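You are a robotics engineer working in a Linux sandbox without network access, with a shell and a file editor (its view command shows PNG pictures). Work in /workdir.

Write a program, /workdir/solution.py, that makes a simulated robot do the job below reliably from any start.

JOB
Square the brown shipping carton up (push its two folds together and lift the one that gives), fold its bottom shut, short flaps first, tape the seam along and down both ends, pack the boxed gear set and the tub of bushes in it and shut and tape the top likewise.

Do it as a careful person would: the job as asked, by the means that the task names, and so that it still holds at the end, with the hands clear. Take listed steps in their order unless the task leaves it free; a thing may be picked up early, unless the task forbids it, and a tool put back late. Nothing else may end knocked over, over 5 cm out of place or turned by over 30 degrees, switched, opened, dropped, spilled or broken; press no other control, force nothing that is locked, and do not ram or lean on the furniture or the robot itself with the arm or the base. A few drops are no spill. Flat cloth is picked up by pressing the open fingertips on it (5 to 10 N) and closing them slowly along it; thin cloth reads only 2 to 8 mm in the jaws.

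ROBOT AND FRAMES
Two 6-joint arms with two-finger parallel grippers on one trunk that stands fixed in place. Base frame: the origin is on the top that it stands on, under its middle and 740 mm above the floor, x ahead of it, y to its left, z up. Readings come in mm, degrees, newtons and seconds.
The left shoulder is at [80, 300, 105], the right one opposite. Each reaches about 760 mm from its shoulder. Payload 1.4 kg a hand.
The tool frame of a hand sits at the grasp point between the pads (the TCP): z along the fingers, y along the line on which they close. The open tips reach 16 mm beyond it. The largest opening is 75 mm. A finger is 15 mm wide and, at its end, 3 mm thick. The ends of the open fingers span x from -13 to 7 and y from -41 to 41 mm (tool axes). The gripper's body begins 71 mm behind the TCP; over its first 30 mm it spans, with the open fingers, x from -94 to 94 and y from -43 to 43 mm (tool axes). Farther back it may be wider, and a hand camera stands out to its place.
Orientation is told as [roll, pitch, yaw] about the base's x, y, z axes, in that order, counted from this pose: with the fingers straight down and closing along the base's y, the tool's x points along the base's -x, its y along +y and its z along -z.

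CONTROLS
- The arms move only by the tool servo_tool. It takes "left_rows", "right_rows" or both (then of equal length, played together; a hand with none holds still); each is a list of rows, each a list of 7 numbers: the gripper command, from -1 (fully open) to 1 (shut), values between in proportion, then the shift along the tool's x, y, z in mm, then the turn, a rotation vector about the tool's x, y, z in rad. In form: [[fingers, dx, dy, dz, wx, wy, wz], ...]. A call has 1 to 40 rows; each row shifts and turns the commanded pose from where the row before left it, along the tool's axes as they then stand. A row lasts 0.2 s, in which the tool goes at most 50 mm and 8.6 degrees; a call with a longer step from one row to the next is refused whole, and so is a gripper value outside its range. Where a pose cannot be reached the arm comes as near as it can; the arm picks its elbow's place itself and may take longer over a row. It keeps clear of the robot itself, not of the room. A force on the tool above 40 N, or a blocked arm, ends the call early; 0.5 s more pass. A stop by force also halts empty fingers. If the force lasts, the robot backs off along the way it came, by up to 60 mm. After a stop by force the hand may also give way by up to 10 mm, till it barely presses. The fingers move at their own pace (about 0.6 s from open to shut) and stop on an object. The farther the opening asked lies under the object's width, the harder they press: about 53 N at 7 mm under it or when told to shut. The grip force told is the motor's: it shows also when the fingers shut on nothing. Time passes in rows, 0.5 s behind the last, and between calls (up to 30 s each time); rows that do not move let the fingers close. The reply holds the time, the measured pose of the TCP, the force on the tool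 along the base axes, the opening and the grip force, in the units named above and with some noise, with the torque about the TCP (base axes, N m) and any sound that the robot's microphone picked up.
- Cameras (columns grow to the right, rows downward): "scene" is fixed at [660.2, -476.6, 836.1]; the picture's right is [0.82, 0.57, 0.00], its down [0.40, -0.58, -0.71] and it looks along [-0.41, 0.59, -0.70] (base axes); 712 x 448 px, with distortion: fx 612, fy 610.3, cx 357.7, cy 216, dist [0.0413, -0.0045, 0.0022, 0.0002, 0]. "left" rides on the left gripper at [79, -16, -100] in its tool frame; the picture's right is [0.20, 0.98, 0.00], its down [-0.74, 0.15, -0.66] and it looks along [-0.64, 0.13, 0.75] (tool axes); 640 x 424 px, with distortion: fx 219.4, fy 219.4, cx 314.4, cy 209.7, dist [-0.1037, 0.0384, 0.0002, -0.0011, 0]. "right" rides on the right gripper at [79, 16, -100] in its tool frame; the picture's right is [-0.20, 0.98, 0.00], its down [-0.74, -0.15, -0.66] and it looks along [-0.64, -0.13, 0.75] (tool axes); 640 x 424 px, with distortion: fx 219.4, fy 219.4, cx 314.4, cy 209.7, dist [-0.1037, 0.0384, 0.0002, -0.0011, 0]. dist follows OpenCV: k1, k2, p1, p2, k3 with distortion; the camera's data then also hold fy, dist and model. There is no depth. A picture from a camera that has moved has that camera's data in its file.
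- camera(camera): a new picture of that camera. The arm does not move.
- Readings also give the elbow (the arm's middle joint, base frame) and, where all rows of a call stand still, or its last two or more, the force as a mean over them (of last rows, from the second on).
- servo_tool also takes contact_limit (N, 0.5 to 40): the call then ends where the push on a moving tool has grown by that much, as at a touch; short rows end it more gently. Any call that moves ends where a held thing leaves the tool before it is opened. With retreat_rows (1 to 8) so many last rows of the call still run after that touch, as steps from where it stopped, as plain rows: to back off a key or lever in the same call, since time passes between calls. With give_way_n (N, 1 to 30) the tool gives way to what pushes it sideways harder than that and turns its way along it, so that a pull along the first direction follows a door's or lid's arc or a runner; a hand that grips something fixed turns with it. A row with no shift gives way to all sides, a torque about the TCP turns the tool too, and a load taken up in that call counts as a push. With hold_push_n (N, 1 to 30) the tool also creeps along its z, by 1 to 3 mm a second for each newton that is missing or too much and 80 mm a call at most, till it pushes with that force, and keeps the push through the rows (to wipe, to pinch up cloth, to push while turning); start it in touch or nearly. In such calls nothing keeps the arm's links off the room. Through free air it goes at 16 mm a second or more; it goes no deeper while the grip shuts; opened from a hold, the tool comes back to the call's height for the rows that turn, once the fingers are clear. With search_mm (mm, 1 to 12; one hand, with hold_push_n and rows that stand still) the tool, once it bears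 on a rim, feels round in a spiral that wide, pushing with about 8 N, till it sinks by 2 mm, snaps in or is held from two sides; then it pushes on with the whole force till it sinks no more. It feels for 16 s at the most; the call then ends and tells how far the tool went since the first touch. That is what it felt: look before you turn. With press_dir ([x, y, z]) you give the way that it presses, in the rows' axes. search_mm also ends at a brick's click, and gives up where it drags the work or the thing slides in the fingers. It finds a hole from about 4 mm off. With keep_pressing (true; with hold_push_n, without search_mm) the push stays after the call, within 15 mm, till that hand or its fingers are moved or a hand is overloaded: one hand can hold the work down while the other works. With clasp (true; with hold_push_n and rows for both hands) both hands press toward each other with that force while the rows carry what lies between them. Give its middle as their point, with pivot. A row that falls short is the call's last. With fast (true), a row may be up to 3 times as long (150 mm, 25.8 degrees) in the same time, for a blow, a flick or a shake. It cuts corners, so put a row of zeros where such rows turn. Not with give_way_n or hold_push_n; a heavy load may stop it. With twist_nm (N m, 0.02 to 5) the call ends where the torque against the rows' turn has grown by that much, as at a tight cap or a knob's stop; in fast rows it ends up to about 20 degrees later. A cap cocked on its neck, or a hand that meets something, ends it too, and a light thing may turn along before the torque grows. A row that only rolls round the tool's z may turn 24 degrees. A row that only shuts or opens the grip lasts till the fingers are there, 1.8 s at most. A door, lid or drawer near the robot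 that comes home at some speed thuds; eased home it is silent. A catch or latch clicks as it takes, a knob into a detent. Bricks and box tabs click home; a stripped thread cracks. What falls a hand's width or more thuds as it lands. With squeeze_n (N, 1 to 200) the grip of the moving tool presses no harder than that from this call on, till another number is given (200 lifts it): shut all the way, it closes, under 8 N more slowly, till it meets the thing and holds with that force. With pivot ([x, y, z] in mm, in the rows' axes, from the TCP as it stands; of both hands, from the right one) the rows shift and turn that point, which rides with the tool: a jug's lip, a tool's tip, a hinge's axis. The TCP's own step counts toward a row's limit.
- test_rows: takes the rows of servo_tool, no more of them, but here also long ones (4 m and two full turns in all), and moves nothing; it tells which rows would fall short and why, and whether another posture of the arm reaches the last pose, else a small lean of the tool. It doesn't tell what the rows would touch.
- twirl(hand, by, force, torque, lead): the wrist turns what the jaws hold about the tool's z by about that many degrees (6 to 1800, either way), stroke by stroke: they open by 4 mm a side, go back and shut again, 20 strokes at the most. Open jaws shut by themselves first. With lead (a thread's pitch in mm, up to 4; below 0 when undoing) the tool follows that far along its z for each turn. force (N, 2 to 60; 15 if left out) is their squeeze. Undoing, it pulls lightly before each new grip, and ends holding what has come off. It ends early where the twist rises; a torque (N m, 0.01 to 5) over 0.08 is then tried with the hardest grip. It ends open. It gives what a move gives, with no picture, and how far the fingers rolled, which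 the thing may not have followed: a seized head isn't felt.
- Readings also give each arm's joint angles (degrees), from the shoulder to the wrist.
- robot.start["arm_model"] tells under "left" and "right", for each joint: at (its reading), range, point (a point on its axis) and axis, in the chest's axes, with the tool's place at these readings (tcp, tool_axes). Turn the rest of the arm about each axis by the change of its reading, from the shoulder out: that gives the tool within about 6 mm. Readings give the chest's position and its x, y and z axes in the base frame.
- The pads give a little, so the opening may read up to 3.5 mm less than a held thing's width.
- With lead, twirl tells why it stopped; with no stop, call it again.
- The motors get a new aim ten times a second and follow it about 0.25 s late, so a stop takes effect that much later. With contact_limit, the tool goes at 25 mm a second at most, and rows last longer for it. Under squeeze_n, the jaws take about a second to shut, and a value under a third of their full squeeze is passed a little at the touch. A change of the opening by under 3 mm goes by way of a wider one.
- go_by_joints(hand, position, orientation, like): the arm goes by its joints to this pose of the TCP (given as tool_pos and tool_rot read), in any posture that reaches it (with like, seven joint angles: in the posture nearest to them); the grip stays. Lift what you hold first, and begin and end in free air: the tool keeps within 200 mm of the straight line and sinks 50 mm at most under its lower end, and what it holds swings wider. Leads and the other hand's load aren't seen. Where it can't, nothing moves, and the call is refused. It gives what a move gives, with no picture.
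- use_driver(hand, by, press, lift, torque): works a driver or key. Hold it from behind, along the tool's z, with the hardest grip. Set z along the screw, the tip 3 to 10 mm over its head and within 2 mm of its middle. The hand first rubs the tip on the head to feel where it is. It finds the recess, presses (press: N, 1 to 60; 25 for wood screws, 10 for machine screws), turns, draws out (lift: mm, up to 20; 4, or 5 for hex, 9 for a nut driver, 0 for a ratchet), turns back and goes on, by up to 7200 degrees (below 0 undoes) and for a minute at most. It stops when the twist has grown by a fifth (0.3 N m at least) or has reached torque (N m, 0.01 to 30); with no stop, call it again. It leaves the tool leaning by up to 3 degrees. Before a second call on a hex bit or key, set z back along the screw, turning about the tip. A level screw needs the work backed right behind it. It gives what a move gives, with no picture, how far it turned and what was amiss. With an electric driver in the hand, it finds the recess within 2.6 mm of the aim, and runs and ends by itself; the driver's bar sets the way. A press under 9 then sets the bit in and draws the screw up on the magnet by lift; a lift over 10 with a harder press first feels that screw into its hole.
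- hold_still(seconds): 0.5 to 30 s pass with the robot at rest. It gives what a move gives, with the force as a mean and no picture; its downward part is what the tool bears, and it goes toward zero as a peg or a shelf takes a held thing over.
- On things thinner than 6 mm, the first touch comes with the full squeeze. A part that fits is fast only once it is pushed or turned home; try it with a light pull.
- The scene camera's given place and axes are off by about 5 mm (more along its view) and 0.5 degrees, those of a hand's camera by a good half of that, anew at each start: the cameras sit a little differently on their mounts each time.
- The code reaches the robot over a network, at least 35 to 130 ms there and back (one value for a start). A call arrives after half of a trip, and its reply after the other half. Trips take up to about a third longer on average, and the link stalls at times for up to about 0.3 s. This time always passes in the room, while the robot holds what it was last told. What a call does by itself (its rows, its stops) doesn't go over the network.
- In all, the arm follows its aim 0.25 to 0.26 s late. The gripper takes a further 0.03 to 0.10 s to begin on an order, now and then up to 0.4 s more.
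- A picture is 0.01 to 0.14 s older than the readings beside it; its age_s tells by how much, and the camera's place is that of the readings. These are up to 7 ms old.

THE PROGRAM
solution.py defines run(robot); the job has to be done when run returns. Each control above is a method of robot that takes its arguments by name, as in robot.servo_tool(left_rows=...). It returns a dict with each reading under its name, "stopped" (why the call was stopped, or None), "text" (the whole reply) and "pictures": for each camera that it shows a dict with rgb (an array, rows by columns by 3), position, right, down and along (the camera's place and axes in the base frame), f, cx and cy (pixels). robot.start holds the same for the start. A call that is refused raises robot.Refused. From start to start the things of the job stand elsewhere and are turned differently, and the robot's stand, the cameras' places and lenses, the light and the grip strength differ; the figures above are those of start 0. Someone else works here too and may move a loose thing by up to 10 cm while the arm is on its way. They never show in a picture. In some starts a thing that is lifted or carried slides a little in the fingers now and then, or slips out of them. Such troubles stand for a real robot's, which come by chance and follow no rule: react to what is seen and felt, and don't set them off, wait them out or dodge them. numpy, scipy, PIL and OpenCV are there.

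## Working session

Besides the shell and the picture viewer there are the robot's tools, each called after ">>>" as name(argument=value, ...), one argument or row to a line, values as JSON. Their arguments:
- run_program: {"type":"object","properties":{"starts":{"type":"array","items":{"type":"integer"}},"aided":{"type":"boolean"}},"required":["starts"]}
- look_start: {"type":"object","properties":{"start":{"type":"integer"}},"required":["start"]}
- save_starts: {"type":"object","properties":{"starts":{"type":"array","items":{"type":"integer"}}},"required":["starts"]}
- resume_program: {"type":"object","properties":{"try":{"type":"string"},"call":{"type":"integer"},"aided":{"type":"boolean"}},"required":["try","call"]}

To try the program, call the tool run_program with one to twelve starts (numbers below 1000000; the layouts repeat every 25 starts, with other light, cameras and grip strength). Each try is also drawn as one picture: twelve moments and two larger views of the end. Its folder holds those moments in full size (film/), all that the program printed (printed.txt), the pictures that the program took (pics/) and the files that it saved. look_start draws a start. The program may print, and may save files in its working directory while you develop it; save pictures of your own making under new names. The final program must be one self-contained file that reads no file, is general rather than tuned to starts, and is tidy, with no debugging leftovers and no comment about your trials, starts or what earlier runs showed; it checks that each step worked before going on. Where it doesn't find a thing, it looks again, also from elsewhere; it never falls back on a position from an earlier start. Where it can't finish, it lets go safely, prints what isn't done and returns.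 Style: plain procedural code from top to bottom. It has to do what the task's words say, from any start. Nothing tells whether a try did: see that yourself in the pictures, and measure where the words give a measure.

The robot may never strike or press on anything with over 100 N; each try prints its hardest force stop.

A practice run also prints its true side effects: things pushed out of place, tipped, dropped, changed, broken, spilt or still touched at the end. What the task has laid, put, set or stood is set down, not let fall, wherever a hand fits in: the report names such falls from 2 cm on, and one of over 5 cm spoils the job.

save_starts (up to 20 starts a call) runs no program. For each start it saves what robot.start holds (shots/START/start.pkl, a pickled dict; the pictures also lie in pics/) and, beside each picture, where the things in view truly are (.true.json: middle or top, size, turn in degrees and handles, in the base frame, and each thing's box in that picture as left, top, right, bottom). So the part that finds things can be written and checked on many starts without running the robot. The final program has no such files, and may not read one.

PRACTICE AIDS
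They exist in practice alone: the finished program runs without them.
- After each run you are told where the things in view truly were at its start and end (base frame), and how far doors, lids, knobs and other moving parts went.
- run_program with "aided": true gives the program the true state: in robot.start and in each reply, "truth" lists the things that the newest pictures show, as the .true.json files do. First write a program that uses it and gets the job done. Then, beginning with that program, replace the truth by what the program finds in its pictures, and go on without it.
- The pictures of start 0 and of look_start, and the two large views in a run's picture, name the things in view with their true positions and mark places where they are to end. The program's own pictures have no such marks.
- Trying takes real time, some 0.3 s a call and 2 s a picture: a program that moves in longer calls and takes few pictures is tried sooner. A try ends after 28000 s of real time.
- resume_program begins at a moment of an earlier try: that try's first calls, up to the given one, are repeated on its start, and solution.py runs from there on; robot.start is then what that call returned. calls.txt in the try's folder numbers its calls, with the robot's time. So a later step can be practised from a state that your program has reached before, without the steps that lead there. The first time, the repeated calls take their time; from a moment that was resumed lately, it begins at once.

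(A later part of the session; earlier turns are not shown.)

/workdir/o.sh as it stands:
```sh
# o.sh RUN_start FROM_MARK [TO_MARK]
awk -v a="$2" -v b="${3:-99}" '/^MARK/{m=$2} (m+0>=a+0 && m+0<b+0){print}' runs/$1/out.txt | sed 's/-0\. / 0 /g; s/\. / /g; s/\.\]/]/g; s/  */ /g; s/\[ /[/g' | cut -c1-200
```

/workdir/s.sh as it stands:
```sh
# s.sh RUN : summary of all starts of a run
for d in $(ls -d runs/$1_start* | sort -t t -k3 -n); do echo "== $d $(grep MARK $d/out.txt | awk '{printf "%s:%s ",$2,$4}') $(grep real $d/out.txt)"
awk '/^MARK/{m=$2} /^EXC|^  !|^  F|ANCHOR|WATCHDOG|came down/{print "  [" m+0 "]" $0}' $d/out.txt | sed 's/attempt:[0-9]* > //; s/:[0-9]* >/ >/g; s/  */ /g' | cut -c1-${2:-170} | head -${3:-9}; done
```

>>> run_program(
  starts=[0,4,6,9,14,17,22,2],
  aided=true,
)

```text
start 0: the program ran to its end; ended at 1582 s after 764 calls; force stops 0; side effects: none; picture: runs/069_start0/film.png
truly, at the start (base frame, mm): brown shipping carton middle [159.0, 55.0, 2.0], turned 87.0 degrees; boxed gear set middle [335.0, -72.0, 18.0], turned 81.0 degrees; brown shipping carton inside top [202.0, 53.0, 79.0], turned 87.0 degrees; brown shipping carton back bottom flap middle [253.0, 201.0, 11.0], turned to 0.0 degrees (shut 90.0, open 0.0); blue plug middle [325.0, -444.0, 7.0], turned -90.0 degrees; blue plug middle [325.0, -496.0, 7.0], turned -90.0 degrees; brown shipping carton back wall middle [166.0, 205.0, 11.0], turned to 178.0 degrees (shut 90.0, open 0.0); blue motor lead middle [201.0, -470.0, 3.0]; brown shipping carton front bottom flap middle [246.0, 51.0, 2.0], turned to 0.0 degrees (shut 90.0, open 0.0); brown shipping carton left bottom flap middle [240.0, 21.0, 8.0], turned to 0.0 degrees (shut 90.0, open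 0.0); brown shipping carton back top flap middle [80.0, 209.0, 11.0], turned to 0.0 degrees (shut 90.0, open 0.0); red tape gun middle [125.0, 496.0, 29.0], turned -158.0 degrees; brown shipping carton left wall middle [158.0, 25.0, 8.0], turned to 2.0 degrees (shut 90.0, open 0.0); brown shipping carton front top flap middle [73.0, 59.0, 2.0], turned to 0.0 degrees (shut 90.0, open 0.0); brown shipping carton left top flap middle [76.0, 29.0, 8.0], turned to 0.0 degrees (shut 90.0, open 0.0)
truly, at the end (base frame, mm): brown shipping carton middle [212.0, 143.0, 50.0], turned 45.0 degrees; brown shipping carton left top flap middle [218.0, 39.0, 94.0], turned to 90.0 degrees (shut 90.0, open 0.0); brown shipping carton back top flap middle [293.0, 61.0, 98.0], turned to 90.3 degrees (shut 90.0, open 0.0); brown shipping carton left wall middle [191.0, 12.0, 50.0], turned to 90.2 degrees (shut 90.0, open 0.0); brown shipping carton front top flap middle [239.0, 116.0, 98.0], turned to 90.3 degrees (shut 90.0, open 0.0); brown shipping carton back wall middle [320.0, 34.0, 50.0], turned to 89.8 degrees (shut 90.0, open 0.0); brown shipping carton right top flap middle [314.0, 137.0, 94.0], turned to 90.0 degrees (shut 90.0, open 0.0); brown shipping carton right wall middle [342.0, 164.0, 50.0], turned to 90.2 degrees (shut 90.0, open 0.0)
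truly, parts that move: brown shipping carton back bottom flap turns from 90 (shut) to 0 (open) degrees: 0 at the start, -1.4 to 90.4 on the way, 90 at the end; brown shipping carton back wall turns from 90 (shut) to 0 (open) degrees: 178 at the start, 45 to 178 on the way, 89.8 at the end; brown shipping carton front bottom flap turns from 90 (shut) to 0 (open) degrees: 0 at the start, -1.4 to 90.4 on the way, 90 at the end; brown shipping carton left bottom flap turns from 90 (shut) to 0 (open) degrees: 0 at the start, 0 to 151.8 on the way, 89.7 at the end; brown shipping carton back top flap turns from 90 (shut) to 0 (open) degrees: 0 at the start, -1.1 to 90.3 on the way, 90.3 at the end; brown shipping carton left wall turns from 90 (shut) to 0 (open) degrees: 2 at the start, 2 to 135 on the way, 90.2 at the end; brown shipping carton front top flap turns from 90 (shut) to 0 (open) degrees: 0 at the start, -0.9 to 90.3 on the way, 90.3 at the end; brown shipping carton left top flap turns from 90 (shut) to 0 (open) degrees: 0 at the start, -0.7 to 111.5 on the way, 90 at the end
Could not tape the bottom: the tape does not hold the flaps from end to end
Could not tape the top: the tape does not hold the flaps from end to end
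Could not tape the top: the tape does not hold the flaps from end to end
Could not tape the top: the tape does not hold the flaps from end to end

start 4: the program ran to its end; ended at 507 s after 233 calls; force stops 0; side effects: none; picture: runs/069_start4/film.png
truly, at the start (base frame, mm): brown shipping carton middle [129.0, -94.0, 2.0], turned -88.0 degrees; boxed gear set middle [231.0, 242.0, 18.0], turned 177.0 degrees; brown shipping carton inside top [87.0, -96.0, 79.0], turned -88.0 degrees; tub of bushes middle [196.0, 110.0, 19.0], turned -18.0 degrees; brown shipping carton back top flap middle [221.0, -241.0, 11.0], turned to 0.0 degrees (shut 90.0, open 0.0); red tape gun middle [238.0, -459.0, 29.0], turned 13.0 degrees; carton leaflet middle [507.0, -64.0, 133.0], turned -86.0 degrees; brown shipping carton back wall middle [135.0, -244.0, 11.0], turned to 178.0 degrees (shut 90.0, open 0.0); brown shipping carton front top flap middle [216.0, -91.0, 2.0], turned to 0.0 degrees (shut 90.0, open 0.0); brown shipping carton left top flap middle [211.0, -61.0, 8.0], turned to 0.0 degrees (shut 90.0, open 0.0); blue motor lead middle [149.0, 520.0, 3.0]; brown shipping carton back bottom flap middle [49.0, -247.0, 11.0], turned to 0.0 degrees (shut 90.0, open 0.0); brown shipping carton left wall middle [128.0, -64.0, 8.0], turned to 2.0 degrees (shut 90.0, open 0.0); brown shipping carton front bottom flap middle [43.0, -98.0, 2.0], turned to 0.0 degrees (shut 90.0, open 0.0); brown shipping carton left bottom flap middle [46.0, -67.0, 8.0], turned to 0.0 degrees (shut 90.0, open 0.0)
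truly, at the end (base frame, mm): brown shipping carton middle [204.0, 148.0, 124.0], turned -141.0 degrees; boxed gear set middle [384.0, 304.0, 18.0], turned 179.0 degrees; brown shipping carton inside top [253.0, 89.0, 166.0], turned -141.0 degrees; tub of bushes middle [261.0, 384.0, 19.0], turned -18.0 degrees; brown shipping carton left bottom flap middle [309.0, 133.0, 168.0], turned to 90.1 degrees (shut 90.0, open 0.0); brown shipping carton left wall middle [338.0, 158.0, 124.0], turned to 91.9 degrees (shut 90.0, open 0.0); brown shipping carton front bottom flap middle [224.0, 125.0, 195.0], turned to 52.7 degrees (shut 90.0, open 0.0); brown shipping carton right bottom flap middle [201.0, 48.0, 168.0], turned to 91.1 degrees (shut 90.0, open 0.0); brown shipping carton back bottom flap middle [286.0, 56.0, 195.0], turned to 53.1 degrees (shut 90.0, open 0.0); brown shipping carton right wall middle [173.0, 22.0, 124.0], turned to 91.9 degrees (shut 90.0, open 0.0); brown shipping carton left top flap middle [338.0, 158.0, 42.0], turned to -0.0 degrees (shut 90.0, open 0.0); brown shipping carton back wall middle [306.0, 33.0, 124.0], turned to 88.1 degrees (shut 90.0, open 0.0); brown shipping carton front top flap middle [205.0, 147.0, 38.0], turned to 2.1 degrees (shut 90.0, open 0.0); brown shipping carton right top flap middle [172.0, 23.0, 42.0], turned to -0.0 degrees (shut 90.0, open 0.0); brown shipping carton back top flap middle [306.0, 32.0, 38.0], turned to -0.8 degrees (shut 90.0, open 0.0); carton leaflet middle [507.0, -64.0, 133.0], turned -86.0 degrees
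truly, parts that move: brown shipping carton back top flap turns from 90 (shut) to 0 (open) degrees: 0 at the start, -1.3 to 0.7 on the way, -0.8 at the end; brown shipping carton back wall turns from 90 (shut) to 0 (open) degrees: 178 at the start, 45 to 178 on the way, 88.1 at the end; brown shipping carton front top flap turns from 90 (shut) to 0 (open) degrees: 0 at the start, 0 to 2.1 on the way, 2.1 at the end; brown shipping carton left top flap turns from 90 (shut) to 0 (open) degrees: 0 at the start, 0 to 0 on the way, -0 at the end; brown shipping carton back bottom flap turns from 90 (shut) to 0 (open) degrees: 0 at the start, -1.5 to 90.3 on the way, 53.1 at the end; brown shipping carton left wall turns from 90 (shut) to 0 (open) degrees: 2 at the start, 2 to 135 on the way, 91.9 at the end; brown shipping carton front bottom flap turns from 90 (shut) to 0 (open) degrees: 0 at the start, -1.5 to 89.6 on the way, 52.7 at the end; brown shipping carton left bottom flap turns from 90 (shut) to 0 (open) degrees: 0 at the start, 0 to 148.8 on the way, 90.1 at the end
Could not tape the bottom: there is no free place for the gun
Could not tape the bottom: there is no free place for the gun
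Could not tape the bottom: there is no free place for the gun

start 6: the program ran to its end; ended at 837 s after 438 calls; force stops 0; side effects: none; picture: runs/069_start6/film.png
truly, at the start (base frame, mm): boxed gear set middle [175.0, 201.0, 18.0], turned -137.0 degrees; brown shipping carton inside top [95.0, -91.0, 79.0], turned -101.0 degrees; tub of bushes middle [144.0, 93.0, 19.0], turned 86.0 degrees; brown shipping carton back top flap middle [191.0, -264.0, 11.0], turned to 0.0 degrees (shut 90.0, open 0.0); red tape gun middle [224.0, -470.0, 29.0], turned 11.0 degrees; brown shipping carton front top flap middle [221.0, -117.0, 2.0], turned to 0.0 degrees (shut 90.0, open 0.0); brown shipping carton back wall middle [107.0, -247.0, 11.0], turned to 178.0 degrees (shut 90.0, open 0.0); carton leaflet middle [464.0, -108.0, 133.0], turned -100.0 degrees; brown shipping carton left top flap middle [223.0, -86.0, 8.0], turned to 0.0 degrees (shut 90.0, open 0.0); brown shipping carton left wall middle [142.0, -70.0, 8.0], turned to 2.0 degrees (shut 90.0, open 0.0); brown shipping carton right bottom flap middle [20.0, -260.0, 4.0], turned to -0.0 degrees (shut 90.0, open 0.0); brown shipping carton back bottom flap middle [22.0, -230.0, 11.0], turned to 0.0 degrees (shut 90.0, open 0.0); brown shipping carton front bottom flap middle [51.0, -83.0, 2.0], turned to 0.0 degrees (shut 90.0, open 0.0); blue motor lead middle [149.0, 520.0, 3.0]; brown shipping carton left bottom flap middle [61.0, -54.0, 8.0], turned to 0.0 degrees (shut 90.0, open 0.0); blue plug middle [25.0, 494.0, 7.0], turned 90.0 degrees
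truly, at the end (base frame, mm): brown shipping carton middle [176.0, 3.0, 2.0], turned -94.0 degrees; boxed gear set middle [376.0, 291.0, 18.0], turned 179.0 degrees; brown shipping carton inside top [134.0, 6.0, 79.0], turned -94.0 degrees; tub of bushes middle [360.0, 391.0, 19.0], turned 86.0 degrees; brown shipping carton left wall middle [178.0, 33.0, 8.0], turned to 2.0 degrees (shut 90.0, open 0.0); brown shipping carton left bottom flap middle [96.0, 39.0, 9.0], turned to -1.0 degrees (shut 90.0, open 0.0); brown shipping carton left top flap middle [261.0, 28.0, 8.0], turned to -0.0 degrees (shut 90.0, open 0.0); brown shipping carton front bottom flap middle [90.0, 9.0, 2.0], turned to 1.0 degrees (shut 90.0, open 0.0); brown shipping carton back wall middle [166.0, -147.0, 11.0], turned to 178.0 degrees (shut 90.0, open 0.0); brown shipping carton front top flap middle [262.0, -3.0, 2.0], turned to 0.3 degrees (shut 90.0, open 0.0); brown shipping carton back top flap middle [252.0, -152.0, 11.0], turned to 0.3 degrees (shut 90.0, open 0.0); brown shipping carton back bottom flap middle [80.0, -141.0, 11.0], turned to 0.1 degrees (shut 90.0, open 0.0); carton leaflet middle [464.0, -108.0, 133.0], turned -100.0 degrees; red tape gun middle [224.0, -470.0, 29.0], turned 11.0 degrees; blue plug middle [25.0, 494.0, 7.0], turned 90.0 degrees; blue motor lead middle [149.0, 520.0, 3.0]
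truly, parts that move: brown shipping carton back top flap turns from 90 (shut) to 0 (open) degrees: 0 at the start, 0 to 0.4 on the way, 0.3 at the end; brown shipping carton front top flap turns from 90 (shut) to 0 (open) degrees: 0 at the start, 0 to 0.3 on the way, 0.3 at the end; brown shipping carton back wall turns from 90 (shut) to 0 (open) degrees: 178 at the start, 175.3 to 178 on the way, 178 at the end; brown shipping carton left top flap turns from 90 (shut) to 0 (open) degrees: 0 at the start, -0.1 to 0.2 on the way, -0 at the end; brown shipping carton left wall turns from 90 (shut) to 0 (open) degrees: 2 at the start, 2 to 4.6 on the way, 2 at the end; brown shipping carton right bottom flap turns from 90 (shut) to 0 (open) degrees: -0 at the start, -0 to -0 on the way, -0 at the end; brown shipping carton back bottom flap turns from 90 (shut) to 0 (open) degrees: 0 at the start, 0 to 5.3 on the way, 0.1 at the end; brown shipping carton front bottom flap turns from 90 (shut) to 0 (open) degrees: 0 at the start, 0 to 4 on the way, 1 at the end
Could not square the carton up: a pose is out of reach
Could not square the carton up: the walls do not stay up
Could not fold the bottom shut: the carton is not seen as it should be
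Could not fold the bottom shut: the robot stopped short (out of reach)
Could not fold the bottom shut: the robot stopped short (out of reach)

start 9: the program ran to its end; ended at 1173 s after 538 calls; force stops 0; side effects: none; picture: runs/069_start9/film.png
truly, at the start (base frame, mm): brown shipping carton middle [215.0, 140.0, 2.0], turned 90.0 degrees; boxed gear set middle [346.0, -104.0, 18.0], turned 88.0 degrees; brown shipping carton inside top [257.0, 140.0, 79.0], turned 90.0 degrees; tub of bushes middle [132.0, -51.0, 19.0], turned 80.0 degrees; brown shipping carton back bottom flap middle [301.0, 290.0, 11.0], turned to 0.0 degrees (shut 90.0, open 0.0); blue plug middle [325.0, -444.0, 7.0], turned -90.0 degrees; brown shipping carton back wall middle [215.0, 290.0, 11.0], turned to 178.0 degrees (shut 90.0, open 0.0); brown shipping carton front bottom flap middle [301.0, 140.0, 2.0], turned to 0.0 degrees (shut 90.0, open 0.0); brown shipping carton left bottom flap middle [297.0, 110.0, 8.0], turned to 0.0 degrees (shut 90.0, open 0.0); blue plug middle [325.0, -496.0, 7.0], turned -90.0 degrees; brown shipping carton left wall middle [215.0, 110.0, 8.0], turned to 2.0 degrees (shut 90.0, open 0.0); brown shipping carton back top flap middle [129.0, 290.0, 11.0], turned to 0.0 degrees (shut 90.0, open 0.0); blue motor lead middle [201.0, -470.0, 3.0]; brown shipping carton front top flap middle [129.0, 140.0, 2.0], turned to 0.0 degrees (shut 90.0, open 0.0); brown shipping carton left top flap middle [133.0, 110.0, 8.0], turned to 0.0 degrees (shut 90.0, open 0.0); red tape gun middle [186.0, 541.0, 29.0], turned -170.0 degrees
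truly, at the end (base frame, mm): brown shipping carton middle [198.0, 141.0, 50.0], turned 41.0 degrees; brown shipping carton right top flap middle [299.0, 127.0, 94.0], turned to 90.0 degrees (shut 90.0, open 0.0); brown shipping carton right wall middle [329.0, 152.0, 50.0], turned to 90.5 degrees (shut 90.0, open 0.0); blue plug middle [325.0, -444.0, 7.0], turned -90.0 degrees; brown shipping carton front top flap middle [223.0, 112.0, 98.0], turned to 90.3 degrees (shut 90.0, open 0.0); blue plug middle [325.0, -496.0, 7.0], turned -90.0 degrees; brown shipping carton back top flap middle [272.0, 53.0, 98.0], turned to 90.3 degrees (shut 90.0, open 0.0); blue motor lead middle [201.0, -470.0, 3.0]; brown shipping carton back wall middle [297.0, 24.0, 50.0], turned to 89.5 degrees (shut 90.0, open 0.0); brown shipping carton left top flap middle [196.0, 37.0, 94.0], turned to 90.0 degrees (shut 90.0, open 0.0); red tape gun middle [178.0, 544.0, 29.0], turned -170.0 degrees; brown shipping carton left wall middle [166.0, 13.0, 50.0], turned to 90.5 degrees (shut 90.0, open 0.0)
truly, parts that move: brown shipping carton back bottom flap turns from 90 (shut) to 0 (open) degrees: 0 at the start, -1.5 to 90.4 on the way, 90 at the end; brown shipping carton back wall turns from 90 (shut) to 0 (open) degrees: 178 at the start, 45 to 178 on the way, 89.5 at the end; brown shipping carton front bottom flap turns from 90 (shut) to 0 (open) degrees: 0 at the start, -1.5 to 90.4 on the way, 90 at the end; brown shipping carton left bottom flap turns from 90 (shut) to 0 (open) degrees: 0 at the start, 0 to 153.5 on the way, 89.7 at the end; brown shipping carton left wall turns from 90 (shut) to 0 (open) degrees: 2 at the start, 2 to 135 on the way, 90.5 at the end; brown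 shipping carton back top flap turns from 90 (shut) to 0 (open) degrees: 0 at the start, -3.4 to 90.3 on the way, 90.3 at the end; brown shipping carton front top flap turns from 90 (shut) to 0 (open) degrees: 0 at the start, -0.4 to 90.3 on the way, 90.3 at the end; brown shipping carton left top flap turns from 90 (shut) to 0 (open) degrees: 0 at the start, 0 to 129 on the way, 90 at the end

start 14: the program ran to its end; ended at 528 s after 316 calls; force stops 1, the hardest at 42 N; side effects: none; picture: runs/069_start14/film.png
truly, at the start (base frame, mm): brown shipping carton middle [165.0, 90.0, 2.0], turned 90.0 degrees; boxed gear set middle [292.0, -169.0, 18.0], turned 140.0 degrees; brown shipping carton inside top [207.0, 90.0, 79.0], turned 90.0 degrees; tub of bushes middle [83.0, -92.0, 19.0], turned 27.0 degrees; brown shipping carton back bottom flap middle [251.0, 240.0, 11.0], turned to 0.0 degrees (shut 90.0, open 0.0); brown shipping carton back wall middle [165.0, 240.0, 11.0], turned to 178.0 degrees (shut 90.0, open 0.0); blue plug middle [275.0, -494.0, 7.0], turned -90.0 degrees; brown shipping carton front bottom flap middle [251.0, 90.0, 2.0], turned to 0.0 degrees (shut 90.0, open 0.0); brown shipping carton left bottom flap middle [247.0, 60.0, 8.0], turned to 0.0 degrees (shut 90.0, open 0.0); blue plug middle [275.0, -546.0, 7.0], turned -90.0 degrees; brown shipping carton back top flap middle [79.0, 240.0, 11.0], turned to 0.0 degrees (shut 90.0, open 0.0); brown shipping carton left wall middle [165.0, 60.0, 8.0], turned to 2.0 degrees (shut 90.0, open 0.0); red tape gun middle [136.0, 491.0, 29.0], turned -170.0 degrees; blue motor lead middle [151.0, -520.0, 3.0]; brown shipping carton front top flap middle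 [79.0, 90.0, 2.0], turned to 0.0 degrees (shut 90.0, open 0.0); brown shipping carton left top flap middle [83.0, 60.0, 8.0], turned to 0.0 degrees (shut 90.0, open 0.0)
truly, at the end (base frame, mm): brown shipping carton middle [183.0, -26.0, 2.0], turned 90.0 degrees; boxed gear set middle [282.0, -338.0, 18.0], turned 92.0 degrees; brown shipping carton inside top [225.0, -26.0, 79.0], turned 90.0 degrees; tub of bushes middle [-8.0, 620.0, 19.0], turned -153.0 degrees; brown shipping carton left wall middle [183.0, -56.0, 8.0], turned to 2.0 degrees (shut 90.0, open 0.0); brown shipping carton back wall middle [184.0, 124.0, 11.0], turned to 178.0 degrees (shut 90.0, open 0.0); brown shipping carton left top flap middle [101.0, -56.0, 9.0], turned to -0.9 degrees (shut 90.0, open 0.0); brown shipping carton back top flap middle [97.0, 124.0, 11.0], turned to 0.3 degrees (shut 90.0, open 0.0); brown shipping carton left bottom flap middle [266.0, -56.0, 8.0], turned to -0.1 degrees (shut 90.0, open 0.0); brown shipping carton front top flap middle [97.0, -26.0, 2.0], turned to 0.8 degrees (shut 90.0, open 0.0); brown shipping carton front bottom flap middle [270.0, -26.0, 2.0], turned to 0.3 degrees (shut 90.0, open 0.0); brown shipping carton back bottom flap middle [270.0, 124.0, 11.0], turned to 0.1 degrees (shut 90.0, open 0.0); red tape gun middle [136.0, 491.0, 29.0], turned -170.0 degrees; carton leaflet middle [-214.0, 165.0, 133.0], turned 90.0 degrees
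truly, parts that move: brown shipping carton back bottom flap turns from 90 (shut) to 0 (open) degrees: 0 at the start, 0 to 0.1 on the way, 0.1 at the end; brown shipping carton back wall turns from 90 (shut) to 0 (open) degrees: 178 at the start, 178 to 178 on the way, 178 at the end; brown shipping carton front bottom flap turns from 90 (shut) to 0 (open) degrees: 0 at the start, 0 to 0.3 on the way, 0.3 at the end; brown shipping carton left bottom flap turns from 90 (shut) to 0 (open) degrees: 0 at the start, -0.1 to 0.1 on the way, -0.1 at the end; brown shipping carton back top flap turns from 90 (shut) to 0 (open) degrees: 0 at the start, 0 to 0.6 on the way, 0.3 at the end; brown shipping carton left wall turns from 90 (shut) to 0 (open) degrees: 2 at the start, 2 to 2 on the way, 2 at the end; brown shipping carton front top flap turns from 90 (shut) to 0 (open) degrees: 0 at the start, 0 to 1 on the way, 0.8 at the end; brown shipping carton left top flap turns from 90 (shut) to 0 (open) degrees: 0 at the start, -1 to 0 on the way, -0.9 at the end
Could not fold the bottom shut: the robot stopped short (stopped in row 1 (right hand): the force on the tool passed its limit at 42 N (the readings are from after the stop); the commanded pose is now the measured one)
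Could not fold the bottom shut: the carton does not come to its place
Could not fold the bottom shut: the carton does not come to its place

start 17: the program ran to its end; ended at 990 s after 486 calls; force stops 0; side effects: none; picture: runs/069_start17/film.png
truly, at the start (base frame, mm): boxed gear set middle [181.0, -52.0, 18.0], turned -67.0 degrees; brown shipping carton inside top [213.0, 166.0, 79.0], turned 89.0 degrees; brown shipping carton back bottom flap middle [261.0, 315.0, 11.0], turned to 0.0 degrees (shut 90.0, open 0.0); brown shipping carton right bottom flap middle [258.0, 345.0, 4.0], turned to -0.0 degrees (shut 90.0, open 0.0); brown shipping carton front bottom flap middle [257.0, 165.0, 2.0], turned to 0.0 degrees (shut 90.0, open 0.0); brown shipping carton left bottom flap middle [252.0, 135.0, 8.0], turned to 0.0 degrees (shut 90.0, open 0.0); brown shipping carton back wall middle [174.0, 317.0, 11.0], turned to 178.0 degrees (shut 90.0, open 0.0); brown shipping carton right wall middle [175.0, 347.0, 4.0], turned to 2.0 degrees (shut 90.0, open 0.0); blue plug middle [225.0, -444.0, 7.0], turned -90.0 degrees; blue plug middle [225.0, -496.0, 7.0], turned -90.0 degrees; brown shipping carton left wall middle [170.0, 137.0, 8.0], turned to 2.0 degrees (shut 90.0, open 0.0); brown shipping carton back top flap middle [88.0, 319.0, 11.0], turned to 0.0 degrees (shut 90.0, open 0.0); brown shipping carton right top flap middle [93.0, 349.0, 4.0], turned to -0.0 degrees (shut 90.0, open 0.0); brown shipping carton front top flap middle [84.0, 169.0, 2.0], turned to 0.0 degrees (shut 90.0, open 0.0); brown shipping carton left top flap middle [87.0, 139.0, 8.0], turned to 0.0 degrees (shut 90.0, open 0.0); blue motor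 lead middle [101.0, -470.0, 3.0]
truly, at the end (base frame, mm): brown shipping carton middle [266.0, -28.0, 124.0], turned 79.0 degrees; boxed gear set middle [194.0, -276.0, 18.0], turned -81.0 degrees; brown shipping carton inside top [191.0, -13.0, 166.0], turned 79.0 degrees; tub of bushes middle [62.0, -145.0, 19.0], turned 7.0 degrees; brown shipping carton right wall middle [212.0, 94.0, 124.0], turned to 88.0 degrees (shut 90.0, open 0.0); brown shipping carton right bottom flap middle [204.0, 57.0, 168.0], turned to 89.7 degrees (shut 90.0, open 0.0); brown shipping carton left bottom flap middle [179.0, -78.0, 168.0], turned to 90.4 degrees (shut 90.0, open 0.0); brown shipping carton front bottom flap middle [236.0, -22.0, 195.0], turned to 53.2 degrees (shut 90.0, open 0.0); brown shipping carton left wall middle [170.0, -115.0, 124.0], turned to 88.0 degrees (shut 90.0, open 0.0); brown shipping carton right top flap middle [212.0, 93.0, 42.0], turned to 1.5 degrees (shut 90.0, open 0.0); brown shipping carton back bottom flap middle [144.0, 2.0, 198.0], turned to 47.5 degrees (shut 90.0, open 0.0); brown shipping carton back wall middle [117.0, 7.0, 124.0], turned to 92.0 degrees (shut 90.0, open 0.0); brown shipping carton front top flap middle [267.0, -28.0, 38.0], turned to -1.3 degrees (shut 90.0, open 0.0); brown shipping carton left top flap middle [170.0, -116.0, 42.0], turned to -1.3 degrees (shut 90.0, open 0.0); brown shipping carton back top flap middle [118.0, 7.0, 38.0], turned to 1.6 degrees (shut 90.0, open 0.0); blue plug middle [225.0, -444.0, 7.0], turned -90.0 degrees
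truly, parts that move: brown shipping carton back bottom flap turns from 90 (shut) to 0 (open) degrees: 0 at the start, -1.5 to 90.4 on the way, 47.5 at the end; brown shipping carton right bottom flap turns from 90 (shut) to 0 (open) degrees: -0 at the start, -0 to 148.8 on the way, 89.7 at the end; brown shipping carton front bottom flap turns from 90 (shut) to 0 (open) degrees: 0 at the start, -1.4 to 90.3 on the way, 53.2 at the end; brown shipping carton left bottom flap turns from 90 (shut) to 0 (open) degrees: 0 at the start, 0 to 150.6 on the way, 90.4 at the end; brown shipping carton back wall turns from 90 (shut) to 0 (open) degrees: 178 at the start, 45 to 178 on the way, 92 at the end; brown shipping carton right wall turns from 90 (shut) to 0 (open) degrees: 2 at the start, 2 to 135 on the way, 88 at the end; brown shipping carton left wall turns from 90 (shut) to 0 (open) degrees: 2 at the start, 2 to 135 on the way, 88 at the end; brown shipping carton back top flap turns from 90 (shut) to 0 (open) degrees: 0 at the start, -1.1 to 6.8 on the way, 1.6 at the end
Could not tape the bottom: the carton is not seen as it should be
Could not tape the bottom: the tape does not hold the flaps from end to end
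Could not tape the bottom: the tape does not hold the flaps from end to end

start 22: the program ran to its end; ended at 1129 s after 563 calls; force stops 3, the hardest at 43 N; side effects: none; picture: runs/069_start22/film.png
truly, at the start (base frame, mm): brown shipping carton middle [149.0, -34.0, 2.0], turned -113.0 degrees; boxed gear set middle [222.0, 213.0, 18.0], turned 153.0 degrees; brown shipping carton inside top [111.0, -17.0, 79.0], turned -113.0 degrees; tub of bushes middle [8.0, 124.0, 19.0], turned 116.0 degrees; red tape gun middle [290.0, -381.0, 29.0], turned -2.0 degrees; carton leaflet middle [441.0, 65.0, 133.0], turned -87.0 degrees; brown shipping carton back top flap middle [170.0, -206.0, 11.0], turned to 0.0 degrees (shut 90.0, open 0.0); brown shipping carton front top flap middle [229.0, -68.0, 2.0], turned to 0.0 degrees (shut 90.0, open 0.0); brown shipping carton left top flap middle [237.0, -39.0, 8.0], turned to 0.0 degrees (shut 90.0, open 0.0); brown shipping carton back wall middle [90.0, -172.0, 11.0], turned to 178.0 degrees (shut 90.0, open 0.0); brown shipping carton left wall middle [161.0, -6.0, 8.0], turned to 2.0 degrees (shut 90.0, open 0.0); brown shipping carton right wall middle [78.0, -199.0, 4.0], turned to 2.0 degrees (shut 90.0, open 0.0); brown shipping carton left bottom flap middle [85.0, 26.0, 8.0], turned to 0.0 degrees (shut 90.0, open 0.0); blue motor lead middle [149.0, 620.0, 3.0]; brown shipping carton front bottom flap middle [70.0, 0.0, 2.0], turned to 0.0 degrees (shut 90.0, open 0.0); brown shipping carton right bottom flap middle [3.0, -167.0, 4.0], turned to -0.0 degrees (shut 90.0, open 0.0)
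truly, at the end (base frame, mm): brown shipping carton middle [172.0, 39.0, 2.0], turned -95.0 degrees; boxed gear set middle [353.0, 458.0, 18.0], turned 149.0 degrees; brown shipping carton inside top [131.0, 43.0, 79.0], turned -95.0 degrees; tub of bushes middle [8.0, 124.0, 19.0], turned 116.0 degrees; brown shipping carton left wall middle [175.0, 69.0, 8.0], turned to 2.0 degrees (shut 90.0, open 0.0); brown shipping carton left bottom flap middle [93.0, 76.0, 9.0], turned to -0.8 degrees (shut 90.0, open 0.0); brown shipping carton left top flap middle [257.0, 62.0, 8.0], turned to -0.2 degrees (shut 90.0, open 0.0); brown shipping carton front bottom flap middle [86.0, 46.0, 2.0], turned to 0.9 degrees (shut 90.0, open 0.0); brown shipping carton front top flap middle [258.0, 32.0, 2.0], turned to 0.4 degrees (shut 90.0, open 0.0); brown shipping carton right top flap middle [240.0, -147.0, 5.0], turned to 0.2 degrees (shut 90.0, open 0.0); brown shipping carton back top flap middle [246.0, -118.0, 11.0], turned to 0.2 degrees (shut 90.0, open 0.0); brown shipping carton right wall middle [157.0, -141.0, 4.0], turned to 2.0 degrees (shut 90.0, open 0.0); brown shipping carton back wall middle [160.0, -110.0, 11.0], turned to 178.0 degrees (shut 90.0, open 0.0); red tape gun middle [290.0, -381.0, 29.0], turned -2.0 degrees; brown shipping carton back bottom flap middle [74.0, -103.0, 11.0], turned to 0.2 degrees (shut 90.0, open 0.0); carton leaflet middle [451.0, 68.0, 133.0], turned -88.0 degrees
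truly, parts that move: brown shipping carton back top flap turns from 90 (shut) to 0 (open) degrees: 0 at the start, 0 to 0.3 on the way, 0.2 at the end; brown shipping carton front top flap turns from 90 (shut) to 0 (open) degrees: 0 at the start, 0 to 0.5 on the way, 0.4 at the end; brown shipping carton left top flap turns from 90 (shut) to 0 (open) degrees: 0 at the start, -0.2 to 0.1 on the way, -0.2 at the end; brown shipping carton back wall turns from 90 (shut) to 0 (open) degrees: 178 at the start, 172.1 to 178 on the way, 178 at the end; brown shipping carton left wall turns from 90 (shut) to 0 (open) degrees: 2 at the start, 2 to 7.9 on the way, 2 at the end; brown shipping carton right wall turns from 90 (shut) to 0 (open) degrees: 2 at the start, 2 to 7.9 on the way, 2 at the end; brown shipping carton left bottom flap turns from 90 (shut) to 0 (open) degrees: 0 at the start, -2.2 to 0 on the way, -0.8 at the end; brown shipping carton front bottom flap turns from 90 (shut) to 0 (open) degrees: 0 at the start, 0 to 3.1 on the way, 0.9 at the end
Could not square the carton up: the walls do not stay up
Could not square the carton up: the walls do not stay up
Could not fold the bottom shut: the robot stopped short (stopped in row 1 (right hand): the force on the tool passed its limit at 41 N (the readings are from after the stop); the commanded pose is now the measured one)
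Could not fold the bottom shut: the robot stopped short (stopped in row 1 (right hand): the force on the tool passed its limit at 43 N (the readings are from after the stop); the commanded pose is now the measured one)
Could not fold the bottom shut: the robot stopped short (stopped in row 1 (right hand): the force on the tool passed its limit at 43 N (the readings are from after the stop); the commanded pose is now the measured one)

start 2: the program ran to its end; ended at 1041 s after 531 calls; force stops 0; side effects: none; picture: runs/069_start2/film.png
truly, at the start (base frame, mm): brown shipping carton middle [170.0, 108.0, 2.0], turned 93.0 degrees; boxed gear set middle [257.0, -143.0, 18.0], turned -126.0 degrees; brown shipping carton inside top [212.0, 110.0, 79.0], turned 93.0 degrees; tub of bushes middle [145.0, -113.0, 19.0], turned 88.0 degrees; brown shipping carton back bottom flap middle [250.0, 262.0, 11.0], turned to 0.0 degrees (shut 90.0, open 0.0); blue plug middle [325.0, -444.0, 7.0], turned -90.0 degrees; blue plug middle [325.0, -496.0, 7.0], turned -90.0 degrees; brown shipping carton front bottom flap middle [257.0, 112.0, 2.0], turned to 0.0 degrees (shut 90.0, open 0.0); brown shipping carton back wall middle [163.0, 258.0, 11.0], turned to 178.0 degrees (shut 90.0, open 0.0); brown shipping carton left bottom flap middle [254.0, 82.0, 8.0], turned to 0.0 degrees (shut 90.0, open 0.0); blue motor lead middle [201.0, -470.0, 3.0]; brown shipping carton left wall middle [172.0, 78.0, 8.0], turned to 2.0 degrees (shut 90.0, open 0.0); brown shipping carton back top flap middle [77.0, 254.0, 11.0], turned to 0.0 degrees (shut 90.0, open 0.0); red tape gun middle [129.0, 528.0, 29.0], turned -159.0 degrees; brown shipping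 carton front top flap middle [84.0, 104.0, 2.0], turned to 0.0 degrees (shut 90.0, open 0.0); brown shipping carton left top flap middle [89.0, 74.0, 8.0], turned to 0.0 degrees (shut 90.0, open 0.0)
truly, at the end (base frame, mm): brown shipping carton middle [305.0, 25.0, 124.0], turned 40.0 degrees; boxed gear set middle [356.0, -259.0, 18.0], turned -90.0 degrees; brown shipping carton inside top [256.0, 84.0, 166.0], turned 40.0 degrees; tub of bushes middle [339.0, 452.0, 19.0], turned 132.0 degrees; brown shipping carton left bottom flap middle [200.0, 39.0, 167.0], turned to 91.9 degrees (shut 90.0, open 0.0); brown shipping carton left wall middle [172.0, 13.0, 124.0], turned to 92.4 degrees (shut 90.0, open 0.0); brown shipping carton front bottom flap middle [281.0, 54.0, 172.0], turned to 90.3 degrees (shut 90.0, open 0.0); brown shipping carton right bottom flap middle [307.0, 125.0, 168.0], turned to 90.0 degrees (shut 90.0, open 0.0); brown shipping carton back bottom flap middle [226.0, 109.0, 172.0], turned to 90.3 degrees (shut 90.0, open 0.0); brown shipping carton right wall middle [335.0, 151.0, 124.0], turned to 92.4 degrees (shut 90.0, open 0.0); brown shipping carton left top flap middle [171.0, 13.0, 42.0], turned to -0.7 degrees (shut 90.0, open 0.0); brown shipping carton back wall middle [202.0, 139.0, 124.0], turned to 87.6 degrees (shut 90.0, open 0.0); brown shipping carton front top flap middle [306.0, 25.0, 38.0], turned to -0.4 degrees (shut 90.0, open 0.0); brown shipping carton right top flap middle [336.0, 150.0, 42.0], turned to -0.0 degrees (shut 90.0, open 0.0); brown shipping carton back top flap middle [202.0, 138.0, 38.0], turned to 1.2 degrees (shut 90.0, open 0.0)
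truly, parts that move: brown shipping carton back bottom flap turns from 90 (shut) to 0 (open) degrees: 0 at the start, -1.5 to 90.3 on the way, 90.3 at the end; brown shipping carton front bottom flap turns from 90 (shut) to 0 (open) degrees: 0 at the start, -0.7 to 90.3 on the way, 90.3 at the end; brown shipping carton back wall turns from 90 (shut) to 0 (open) degrees: 178 at the start, 45 to 178 on the way, 87.6 at the end; brown shipping carton left bottom flap turns from 90 (shut) to 0 (open) degrees: 0 at the start, 0 to 152.1 on the way, 91.9 at the end; brown shipping carton left wall turns from 90 (shut) to 0 (open) degrees: 2 at the start, 2 to 135 on the way, 92.4 at the end; brown shipping carton back top flap turns from 90 (shut) to 0 (open) degrees: 0 at the start, 0 to 6.3 on the way, 1.2 at the end; brown shipping carton front top flap turns from 90 (shut) to 0 (open) degrees: 0 at the start, -0.7 to 4.2 on the way, -0.4 at the end; brown shipping carton left top flap turns from 90 (shut) to 0 (open) degrees: 0 at the start, -3.1 to 0 on the way, -0.7 at the end
Could not tape the bottom: the tape does not hold the flaps from end to end
Could not tape the bottom: the tape does not hold the flaps from end to end
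Could not tape the bottom: the tape does not hold the flaps from end to end
```

```bash
cd /workdir; sh s.sh 069 150 6
```

```text
== runs/069_start0 1:53 2:89 3:144 4:205 5:349 6:397 7:427 8:457 9:521  real 1841
 [2] F 118 [6, 27] square_up
 [2] F 119 [6, 26] square_up
 [2] F 120 [10, 26] square_up
 [2] F 121 [16, 29] square_up
 [2] F 122 [15, 34] square_up
 [2] F 123 [16, 35] square_up
== runs/069_start2 1:52 2:85 3:197 4:270  real 1193
 [2] F 127 [8, 27] square_up
 [2] F 129 [4, 26] square_up
 [2] F 130 [4, 28] square_up
 [2] F 132 [4, 27] square_up
 [2] F 174 [7, 26] square_up
 [2] F 176 [9, 26] square_up
== runs/069_start4 1:53 2:85 3:139 4:200  real 543
 [4]EXC NoWay('there is no free place for the gun') tape > hand_to:2039
 [4]EXC NoWay('there is no free place for the gun') tape > hand_to:2039
 [4]EXC NoWay('there is no free place for the gun') tape > hand_to:2039
== runs/069_start6 1:52 2:83 3:374  real 784
 [2]EXC NoWay('a pose is out of reach') square > square_up > through > through:384
 [2]EXC Trouble('the walls do not stay up') square:2142
 [3] F 379 [32, 3] settle
 [3] F 380 [37, 3] settle
 [3] F 384 [27, 4] clasp
 [3]ANCHOR left [ 0. 2. 0.3 8. -9.3 2.4]
== runs/069_start9 1:52 2:87 3:139 4:200 5:280 6:344 7:380 8:417 9:468 10:535  real 1335
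 [2] F 116 [15, 26] square_up
 [2] F 117 [17, 30] square_up
 [2] F 118 [16, 32] square_up
 [2] F 119 [7, 29] square_up
== runs/069_start14 1:52 2:87 3:137  real 567
 [3] F 142 [2, 33] settle
 [3] F 143 [3, 38] settle
 [3] F 147 [3, 29] clasp
 [3] F 148 [3, 28] travel
 [3]ANCHOR right [ 0.9 -0.6 -1.8 -12.4 7.2 -1.9]
 [3] F 149 [3, 28] anchor
== runs/069_start17 1:53 2:71 3:167 4:227  real 1153
 [2] F 100 [5, 27] square_up
 [2] F 102 [5, 27] square_up
 [2] F 103 [7, 28] square_up
 [2] F 104 [6, 27] wait
 [2] F 105 [4, 29] square_up
 [2] F 106 [3, 27] square_up
== runs/069_start22 1:52 2:68 3:484  real 1109
 [2]EXC Trouble('the walls do not stay up') square:2142
 [2]EXC Trouble('the walls do not stay up') square:2142
 [3] F 489 [31, 3] settle
 [3] F 490 [37, 3] settle
 [3] F 494 [30, 2] clasp
 [3]ANCHOR left [-0.4 1.7 0.7 9.2 -8.9 2.9]
```

```bash
cd /workdir && for s in 0 2 17; do echo "=== $s"; sh o.sh 069_start$s 4 5 | grep -v '^hold\|^easiest' | sed 's/heard: //; s/rip, /r/g; s/^roll //' | head -42 | cut -c1-130; done
```

```text
=== 0
MARK 4 call 205 t 453.9
slack 7.7
 on [4 -7 23] [-7 -5 23]
 on [3 -8 18] [-8 -4 24]
 T [247 87 123] rpy [0 0 38] a 87.4 [92 91 53 53 0 0 0 1]
 V 0.8 [244 90 121] yaw 39 a 87 [91 92 52 53 1 1 1 2] | err [-3 3 -2] 1.1 -0.4 [0 1 -1 0 1 1 2 1]
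find gun [115.1 497.3] -157 [3.4 -1.1 -0.3] 0.8 0.84
grip [0 -8 -3] 0.51 [0.5 0.1 3.2 0.1 1 0.4] 0.62 [-58.2 -17.1 24.7] -6.0
 G centre [-9 4 31] handle [-102 -11 36] torques [26 28 -8 12 -11 -0]
grip [-4 -8 0] 0.25 [3.7 2.8 1.7 -0.1 -0.5 0.7] 0.54 [-57.7 -19.8 26.3] -4.5
 G centre [-2 0 33] handle [-95 -16 33] torques [11 -90 75 -7 -13 5]
 V 0.89 [244 90 121] yaw 39 a 87 [90 90 46 53 1 1 0 2] | err [-3 2 -2] 1.0 -0.1 [-2 0 -7 0 1 1 0 1]
-137 -50.0 5 [-141 -3 -51] [-2.3 3.5 2.5] 
-121 -50.0 5 [-120 2 -45] [0.3 0.6 -0.1] 
-121 -50.0 5 [-114 3 -49] [5.4 2.7 -1.2] rip
-116 -9 5 [-114 3 -12] [4.2 4.8 0.5] rip
 T [254 88 123] rpy [0 0 40] a 88.9 [92 91 90 90 0 0 0 1]
-116 3 5 [-114 3 2] [0.4 1.1 0.1] 
-116 23.0 5 [-114 2 23] [-0.2 1 0.4] 
-91 19.0 5 [-94 1 26] [0.2 0.1 -0.7] 
-91 12.0 5 [-87 6 9] [0.7 0 -6.3] 
0 12.0 25 [-17 9 9] [0.4 2.5 -4.6] 
60 12.0 40 [37 11 12] [1.5 2.3 -2.9] snap
37 80 34.82749954059838 [41 2 81] [-0.1 -1.1 -0.4] 
grip [-4 -4 0] 0.52 [1.4 -0.1 2.8 0.1 1 0.2] 0.72 [-55.4 -16.9 21.2] -3.0
 G centre [-9 4 29] handle [-102 -12 28] torques [-41 80 -13 6 -4 -8]
 V 0.83 [253 87 121] yaw 40 a 88 [91 88 49 52 2 1 3 0] | err [-2 3 -2] 1.2 -0.9 [-1 -3 -4 -1 2 1 1 1]
EXC Trouble('the tape does not hold the flaps from end to end') attempt:2270 > tape:2215
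 V 0.83 [253 86 121] yaw 40 a 88 [91 88 50 52 2 1 3 -0] | err [-2 2 -2] 1.1 -0.7 [-1 -2 -3 -1 2 1 1 0]
find gun [115 501.4] -156 [0.5 0.7 1.4] 0.75 0.83
grip [0 0 3] 0.48 [1.4 0.4 0.3 0 -1.7 0.3] 0.7 [-59.4 -17.4 19.7] -2.7
 G centre [-9 5 29] handle [-102 -12 26] torques [3 34 -49 15 6 -7]
grip [4 -8 -3] 0.22 [-1 2.3 2.1 -0.4 1.7 0.6] 0.4 [-60.8 -19.3 26.1] -5.3
 G centre [-2 1 32] handle [-96 -16 33] torques [-31 -67 102 -2 -4 3]
 V 0.89 [252 86 121] yaw 40 a 88 [90 88 46 52 3 1 3 -0] | err [-3 2 -2] 1.0 -0.4 [-2 -3 -7 -1 3 1 1 0]
-137 -50.0 5 [-136 -1 -50] [-1.2 1.9 2.7] 
-121 -50.0 5 [-120 -2 -47] [-1 1.8 1.1] 
-121 -50.0 5 [-115 1 -51] [3.9 4.4 0.9] rip
-117 -9 5 [-114 -1 -10] [4.4 4 -0.4] rip
 T [259 87 123] rpy [0 0 40] a 90.4 [92 91 90 90 0 0 1 -0]
-117 3 5 [-115 -1 1] [0.9 0.1 -1.1] 
-117 23.0 5 [-118 -3 24] [-0.3 0.9 -0.3] 
=== 2
MARK 4 call 270 t 586.0
find gun [123.3 529 ] -157 [1.6 -2.2 -0.7] 0.82 0.81
grip [0 -4 0] 0.55 [1.9 -0.3 2.9 0.1 -0.3 0.2] 0.72 [-59.9 -16.7 21.1] -4.3
 G centre [-6 3 31] handle [-99 -12 30] torques [6 -13 -68 18 -6 5]
grip [0 -4 0] 0.24 [1.1 1.9 1.8 -0.3 0.4 0 ] 0.31 [-59.1 -18.9 22.1] -3.6
 G centre [-1 9 39] handle [-95 -9 37] torques [-46 -67 100 -8 -2 -1]
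 V 0.69 [245 94 121] yaw 38 a 89 [92 93 48 53 2 -1 1 0] | err [6 3 -2] 1.7 -0.4 [0 3 -6 -1 3 -1 1 -2]
-137 -50.0 5 [-140 -3 -45] [-0.8 0.9 0 ] 
-121 -50.0 5 [-116 1 -49] [-1.3 1.9 1.1] 
-121 -50.0 5 [-112 2 -50] [3.3 4.6 0.4] rip
-114 -9 5 [-109 2 -13] [4.2 4.2 -0.5] 
-137 -12 5 [-124 6 -18] [-1.2 0.2 0.6] 
-137 -50.0 5 [-128 4 -53] [-1.7 1.1 1.5] 
-121 -50.0 5 [-117 -2 -50] [-1.6 2 1.2] 
-121 -50.0 5 [-111 2 -54] [4.4 5.6 1 ] 
-113 -9 5 [-104 1 -11] [4.6 5.6 1 ] rip
 T [250 94 124] rpy [0 1 39] a 92.4 [92 90 90 90 -1 0 0 2]
-113 3 5 [-111 -1 0] [-0.9 1.9 0.8] 
-113 23.0 5 [-110 0 21] [-0.3 0.4 -0.1] 
-88 19.0 5 [-90 -4 23] [-1.3 1.4 0.7] 
-88 12.0 5 [-87 1 11] [0 0.5 -5.7] rip
0 12.0 25 [-13 2 10] [0 1.9 -5.5] rrrip
60 12.0 40 [47 2 11] [0.2 2 -4.8] rrip
60 12.0 42 [54 2 11] [0.3 0.3 -5.2] rip
94 12.0 48 [83 3 10] [0.3 0.3 -6.1] rip
110 12.0 48 [99 3 11] [0.3 -0.4 -6.6] rip
121 10.0 50 [113 1 11] [0.1 0.5 -0.6] rip
130 -12.0 52 [113 -1 11] [-0.1 -0.7 -5.6] 
134 -14.0 52 [113 -1 11] [-0.1 -0.3 -6 ] 
138 -16.0 52 [114 0 10] [0 -0.6 -6.8] 
142 -18.0 52 [116 0 10] [0.2 -0.2 -6.6] 
146 -20.0 52 [124 0 8] [-0.1 -1.3 -7.4] 
121 -13 52 [132 -2 -15] [-1.4 -3.2 -2.5] 
121 -13 52 [126 -3 -14] [-5.7 -3.9 -1.1] rip
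121 -50.0 52 [125 -5 -48] [-6.2 -4.3 -2.7] rrip
 T [249 88 123] rpy [0 0 37] a 92.4 [92 90 90 90 -1 0 0 2]
121 -50.0 42 [124 -5 -45] [-6 -2.6 -2.1] 
121 -50.0 35 [126 -6 -45] [-6.3 -2.6 -3.6] snap
129 -50.0 35 [130 -1 -50] [-0.3 -0.8 -1.7] 
146 -30.0 45 [142 0 -33] [-0.3 -0.3 -0.3] 
grip [0 -4 0] 0.58 [0.9 -0.5 1.9 0.1 0.1 -0.1] 0.68 [-58.9 -16.5 22.1] -3.9
 G centre [-6 3 30] handle [-100 -11 32] torques [-40 -6 49 -3 -2 -2]
=== 17
MARK 4 call 227 t 518.5
slack 4.8
 on [3 -10 17] [-8 -5 21]
 on [1 -9 14] [-8 -4 21]
 T [225 111 123] rpy [0 0 46] a 87.4 [91 90 53 53 -1 0 1 -0]
 V 0.78 [224 114 121] yaw 46 a 87 [90 89 51 52 0 1 2 0] | err [-1 3 -2] 0.1 -0.3 [-1 -1 -2 -1 1 1 1 1]
find gun [28.8 521.3] -171 [2.2 -1.3 -0.5] 0.58 0.82
grip [0 -4 -3] 0.27 [-0.8 0.5 1.1 0.1 0.6 0.2] 0.8 [-57.1 -17.5 22.9] -6.4
 G centre [-3 3 30] handle [-97 -14 33] torques [9 51 -76 6 4 -5]
grip [-4 -4 3] 0.4 [0 -0.5 1.6 -0.1 -2.7 -0.2] 0.45 [-54.1 -16.4 22.5] -3.7
 G centre [4 -2 31] handle [-90 -18 30] torques [-50 -97 76 -1 1 8]
 V 0.9 [224 114 121] yaw 47 a 88 [89 89 50 53 0 1 2 1] | err [-1 3 -2] 0.6 0.4 [-2 -1 -3 -1 1 1 1 1]
-137 -50.0 5 [-138 -2 -53] [-3.2 3.2 2.4] 
-121 -50.0 5 [-120 -1 -43] [-2.4 3 1.6] 
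-121 -50.0 5 [-117 2 -47] [2.2 6.1 2.1] 
-119 -9 5 [-115 1 -8] [2.2 6.1 1 ] 
-137 -12 5 [-124 2 -11] [-1.2 0.1 0.6] 
-137 -50.0 5 [-131 -2 -46] [-4.3 3.6 3.6] 
-121 -50.0 5 [-118 2 -52] [-1.9 2.6 2 ] 
-121 -50.0 5 [-114 3 -57] [3 7.9 2.8] 
-116 -9 5 [-108 3 -15] [3.2 7.3 1.5] 
-137 -12 5 [-123 2 -17] [-1.9 0.6 0.5] 
-137 -50.0 5 [-129 0 -53] [-4 3.2 3.2] 
-121 -50.0 5 [-117 1 -51] [-2.6 2.9 2.6] 
-121 -50.0 5 [-110 4 -56] [3.6 9.4 3.6] 
-112 -9 5 [-101 3 -14] [4.1 8.5 1.6] 
-137 -12 5 [-128 2 -15] [-1.9 0.7 0.6] 
-130 80 8.0 [-132 0 81] [-1.4 1.2 -0.6] 
grip [0 -4 0] 0.31 [-0.8 0 0.6 0.1 -1.5 0.6] 0.73 [-57.1 -17 23.3] -5.5
 G centre [-2 2 30] handle [-96 -15 34] torques [33 101 -40 0 1 3]
 V 0.5 [229 -29 121] yaw 61 a 85 [76 79 45 53 0 2 2 -0] | err [-5 -5 -7] 4.6 -2.7 [-14 -11 -7 7 1 1 3 -2]
 V 0.45 [226 -20 121] yaw -121 a 87 [89 69 44 48 3 1 3 1] | err [0 3 -2] 1.2 -0.7 [-2 -20 1 -3 2 2 1 1]
EXC Trouble('the carton is not seen as it should be') attempt:2270 > tape:2214 > observe:1279
 V 0.77 [218 -24 121] yaw 55 a 87 [41 88 49 49 0 2 2 0] | err [-1 2 -2] 0.3 -0.9 [-48 -2 -2 -1 1 1 3 -1]
slack 4.4
 on [1 -11 17] [-4 -3 21]
 on [-4 -9 14] [-3 -5 24]
 T [222 115 123] rpy [0 0 47] a 87.4 [89 90 51 50 -1 1 -1 1]
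 V 0.85 [221 116 120] yaw 47 a 88 [87 89 49 50 0 2 2 2] | err [-1 2 -3] 0.2 0.2 [-2 -1 -2 -1 1 1 3 0]
find gun [24.7 521 ] -172 [-0.8 0.5 -0.4] 0.56 0.81
grip [0 -4 0] 0.3 [-0.2 0.4 1.7 0.1 -1.2 0.3] 0.77 [-57.7 -17.4 22.3] -5.2
 G centre [-2 3 30] handle [-95 -14 33] torques [4 -14 -44 7 -5 2]
```

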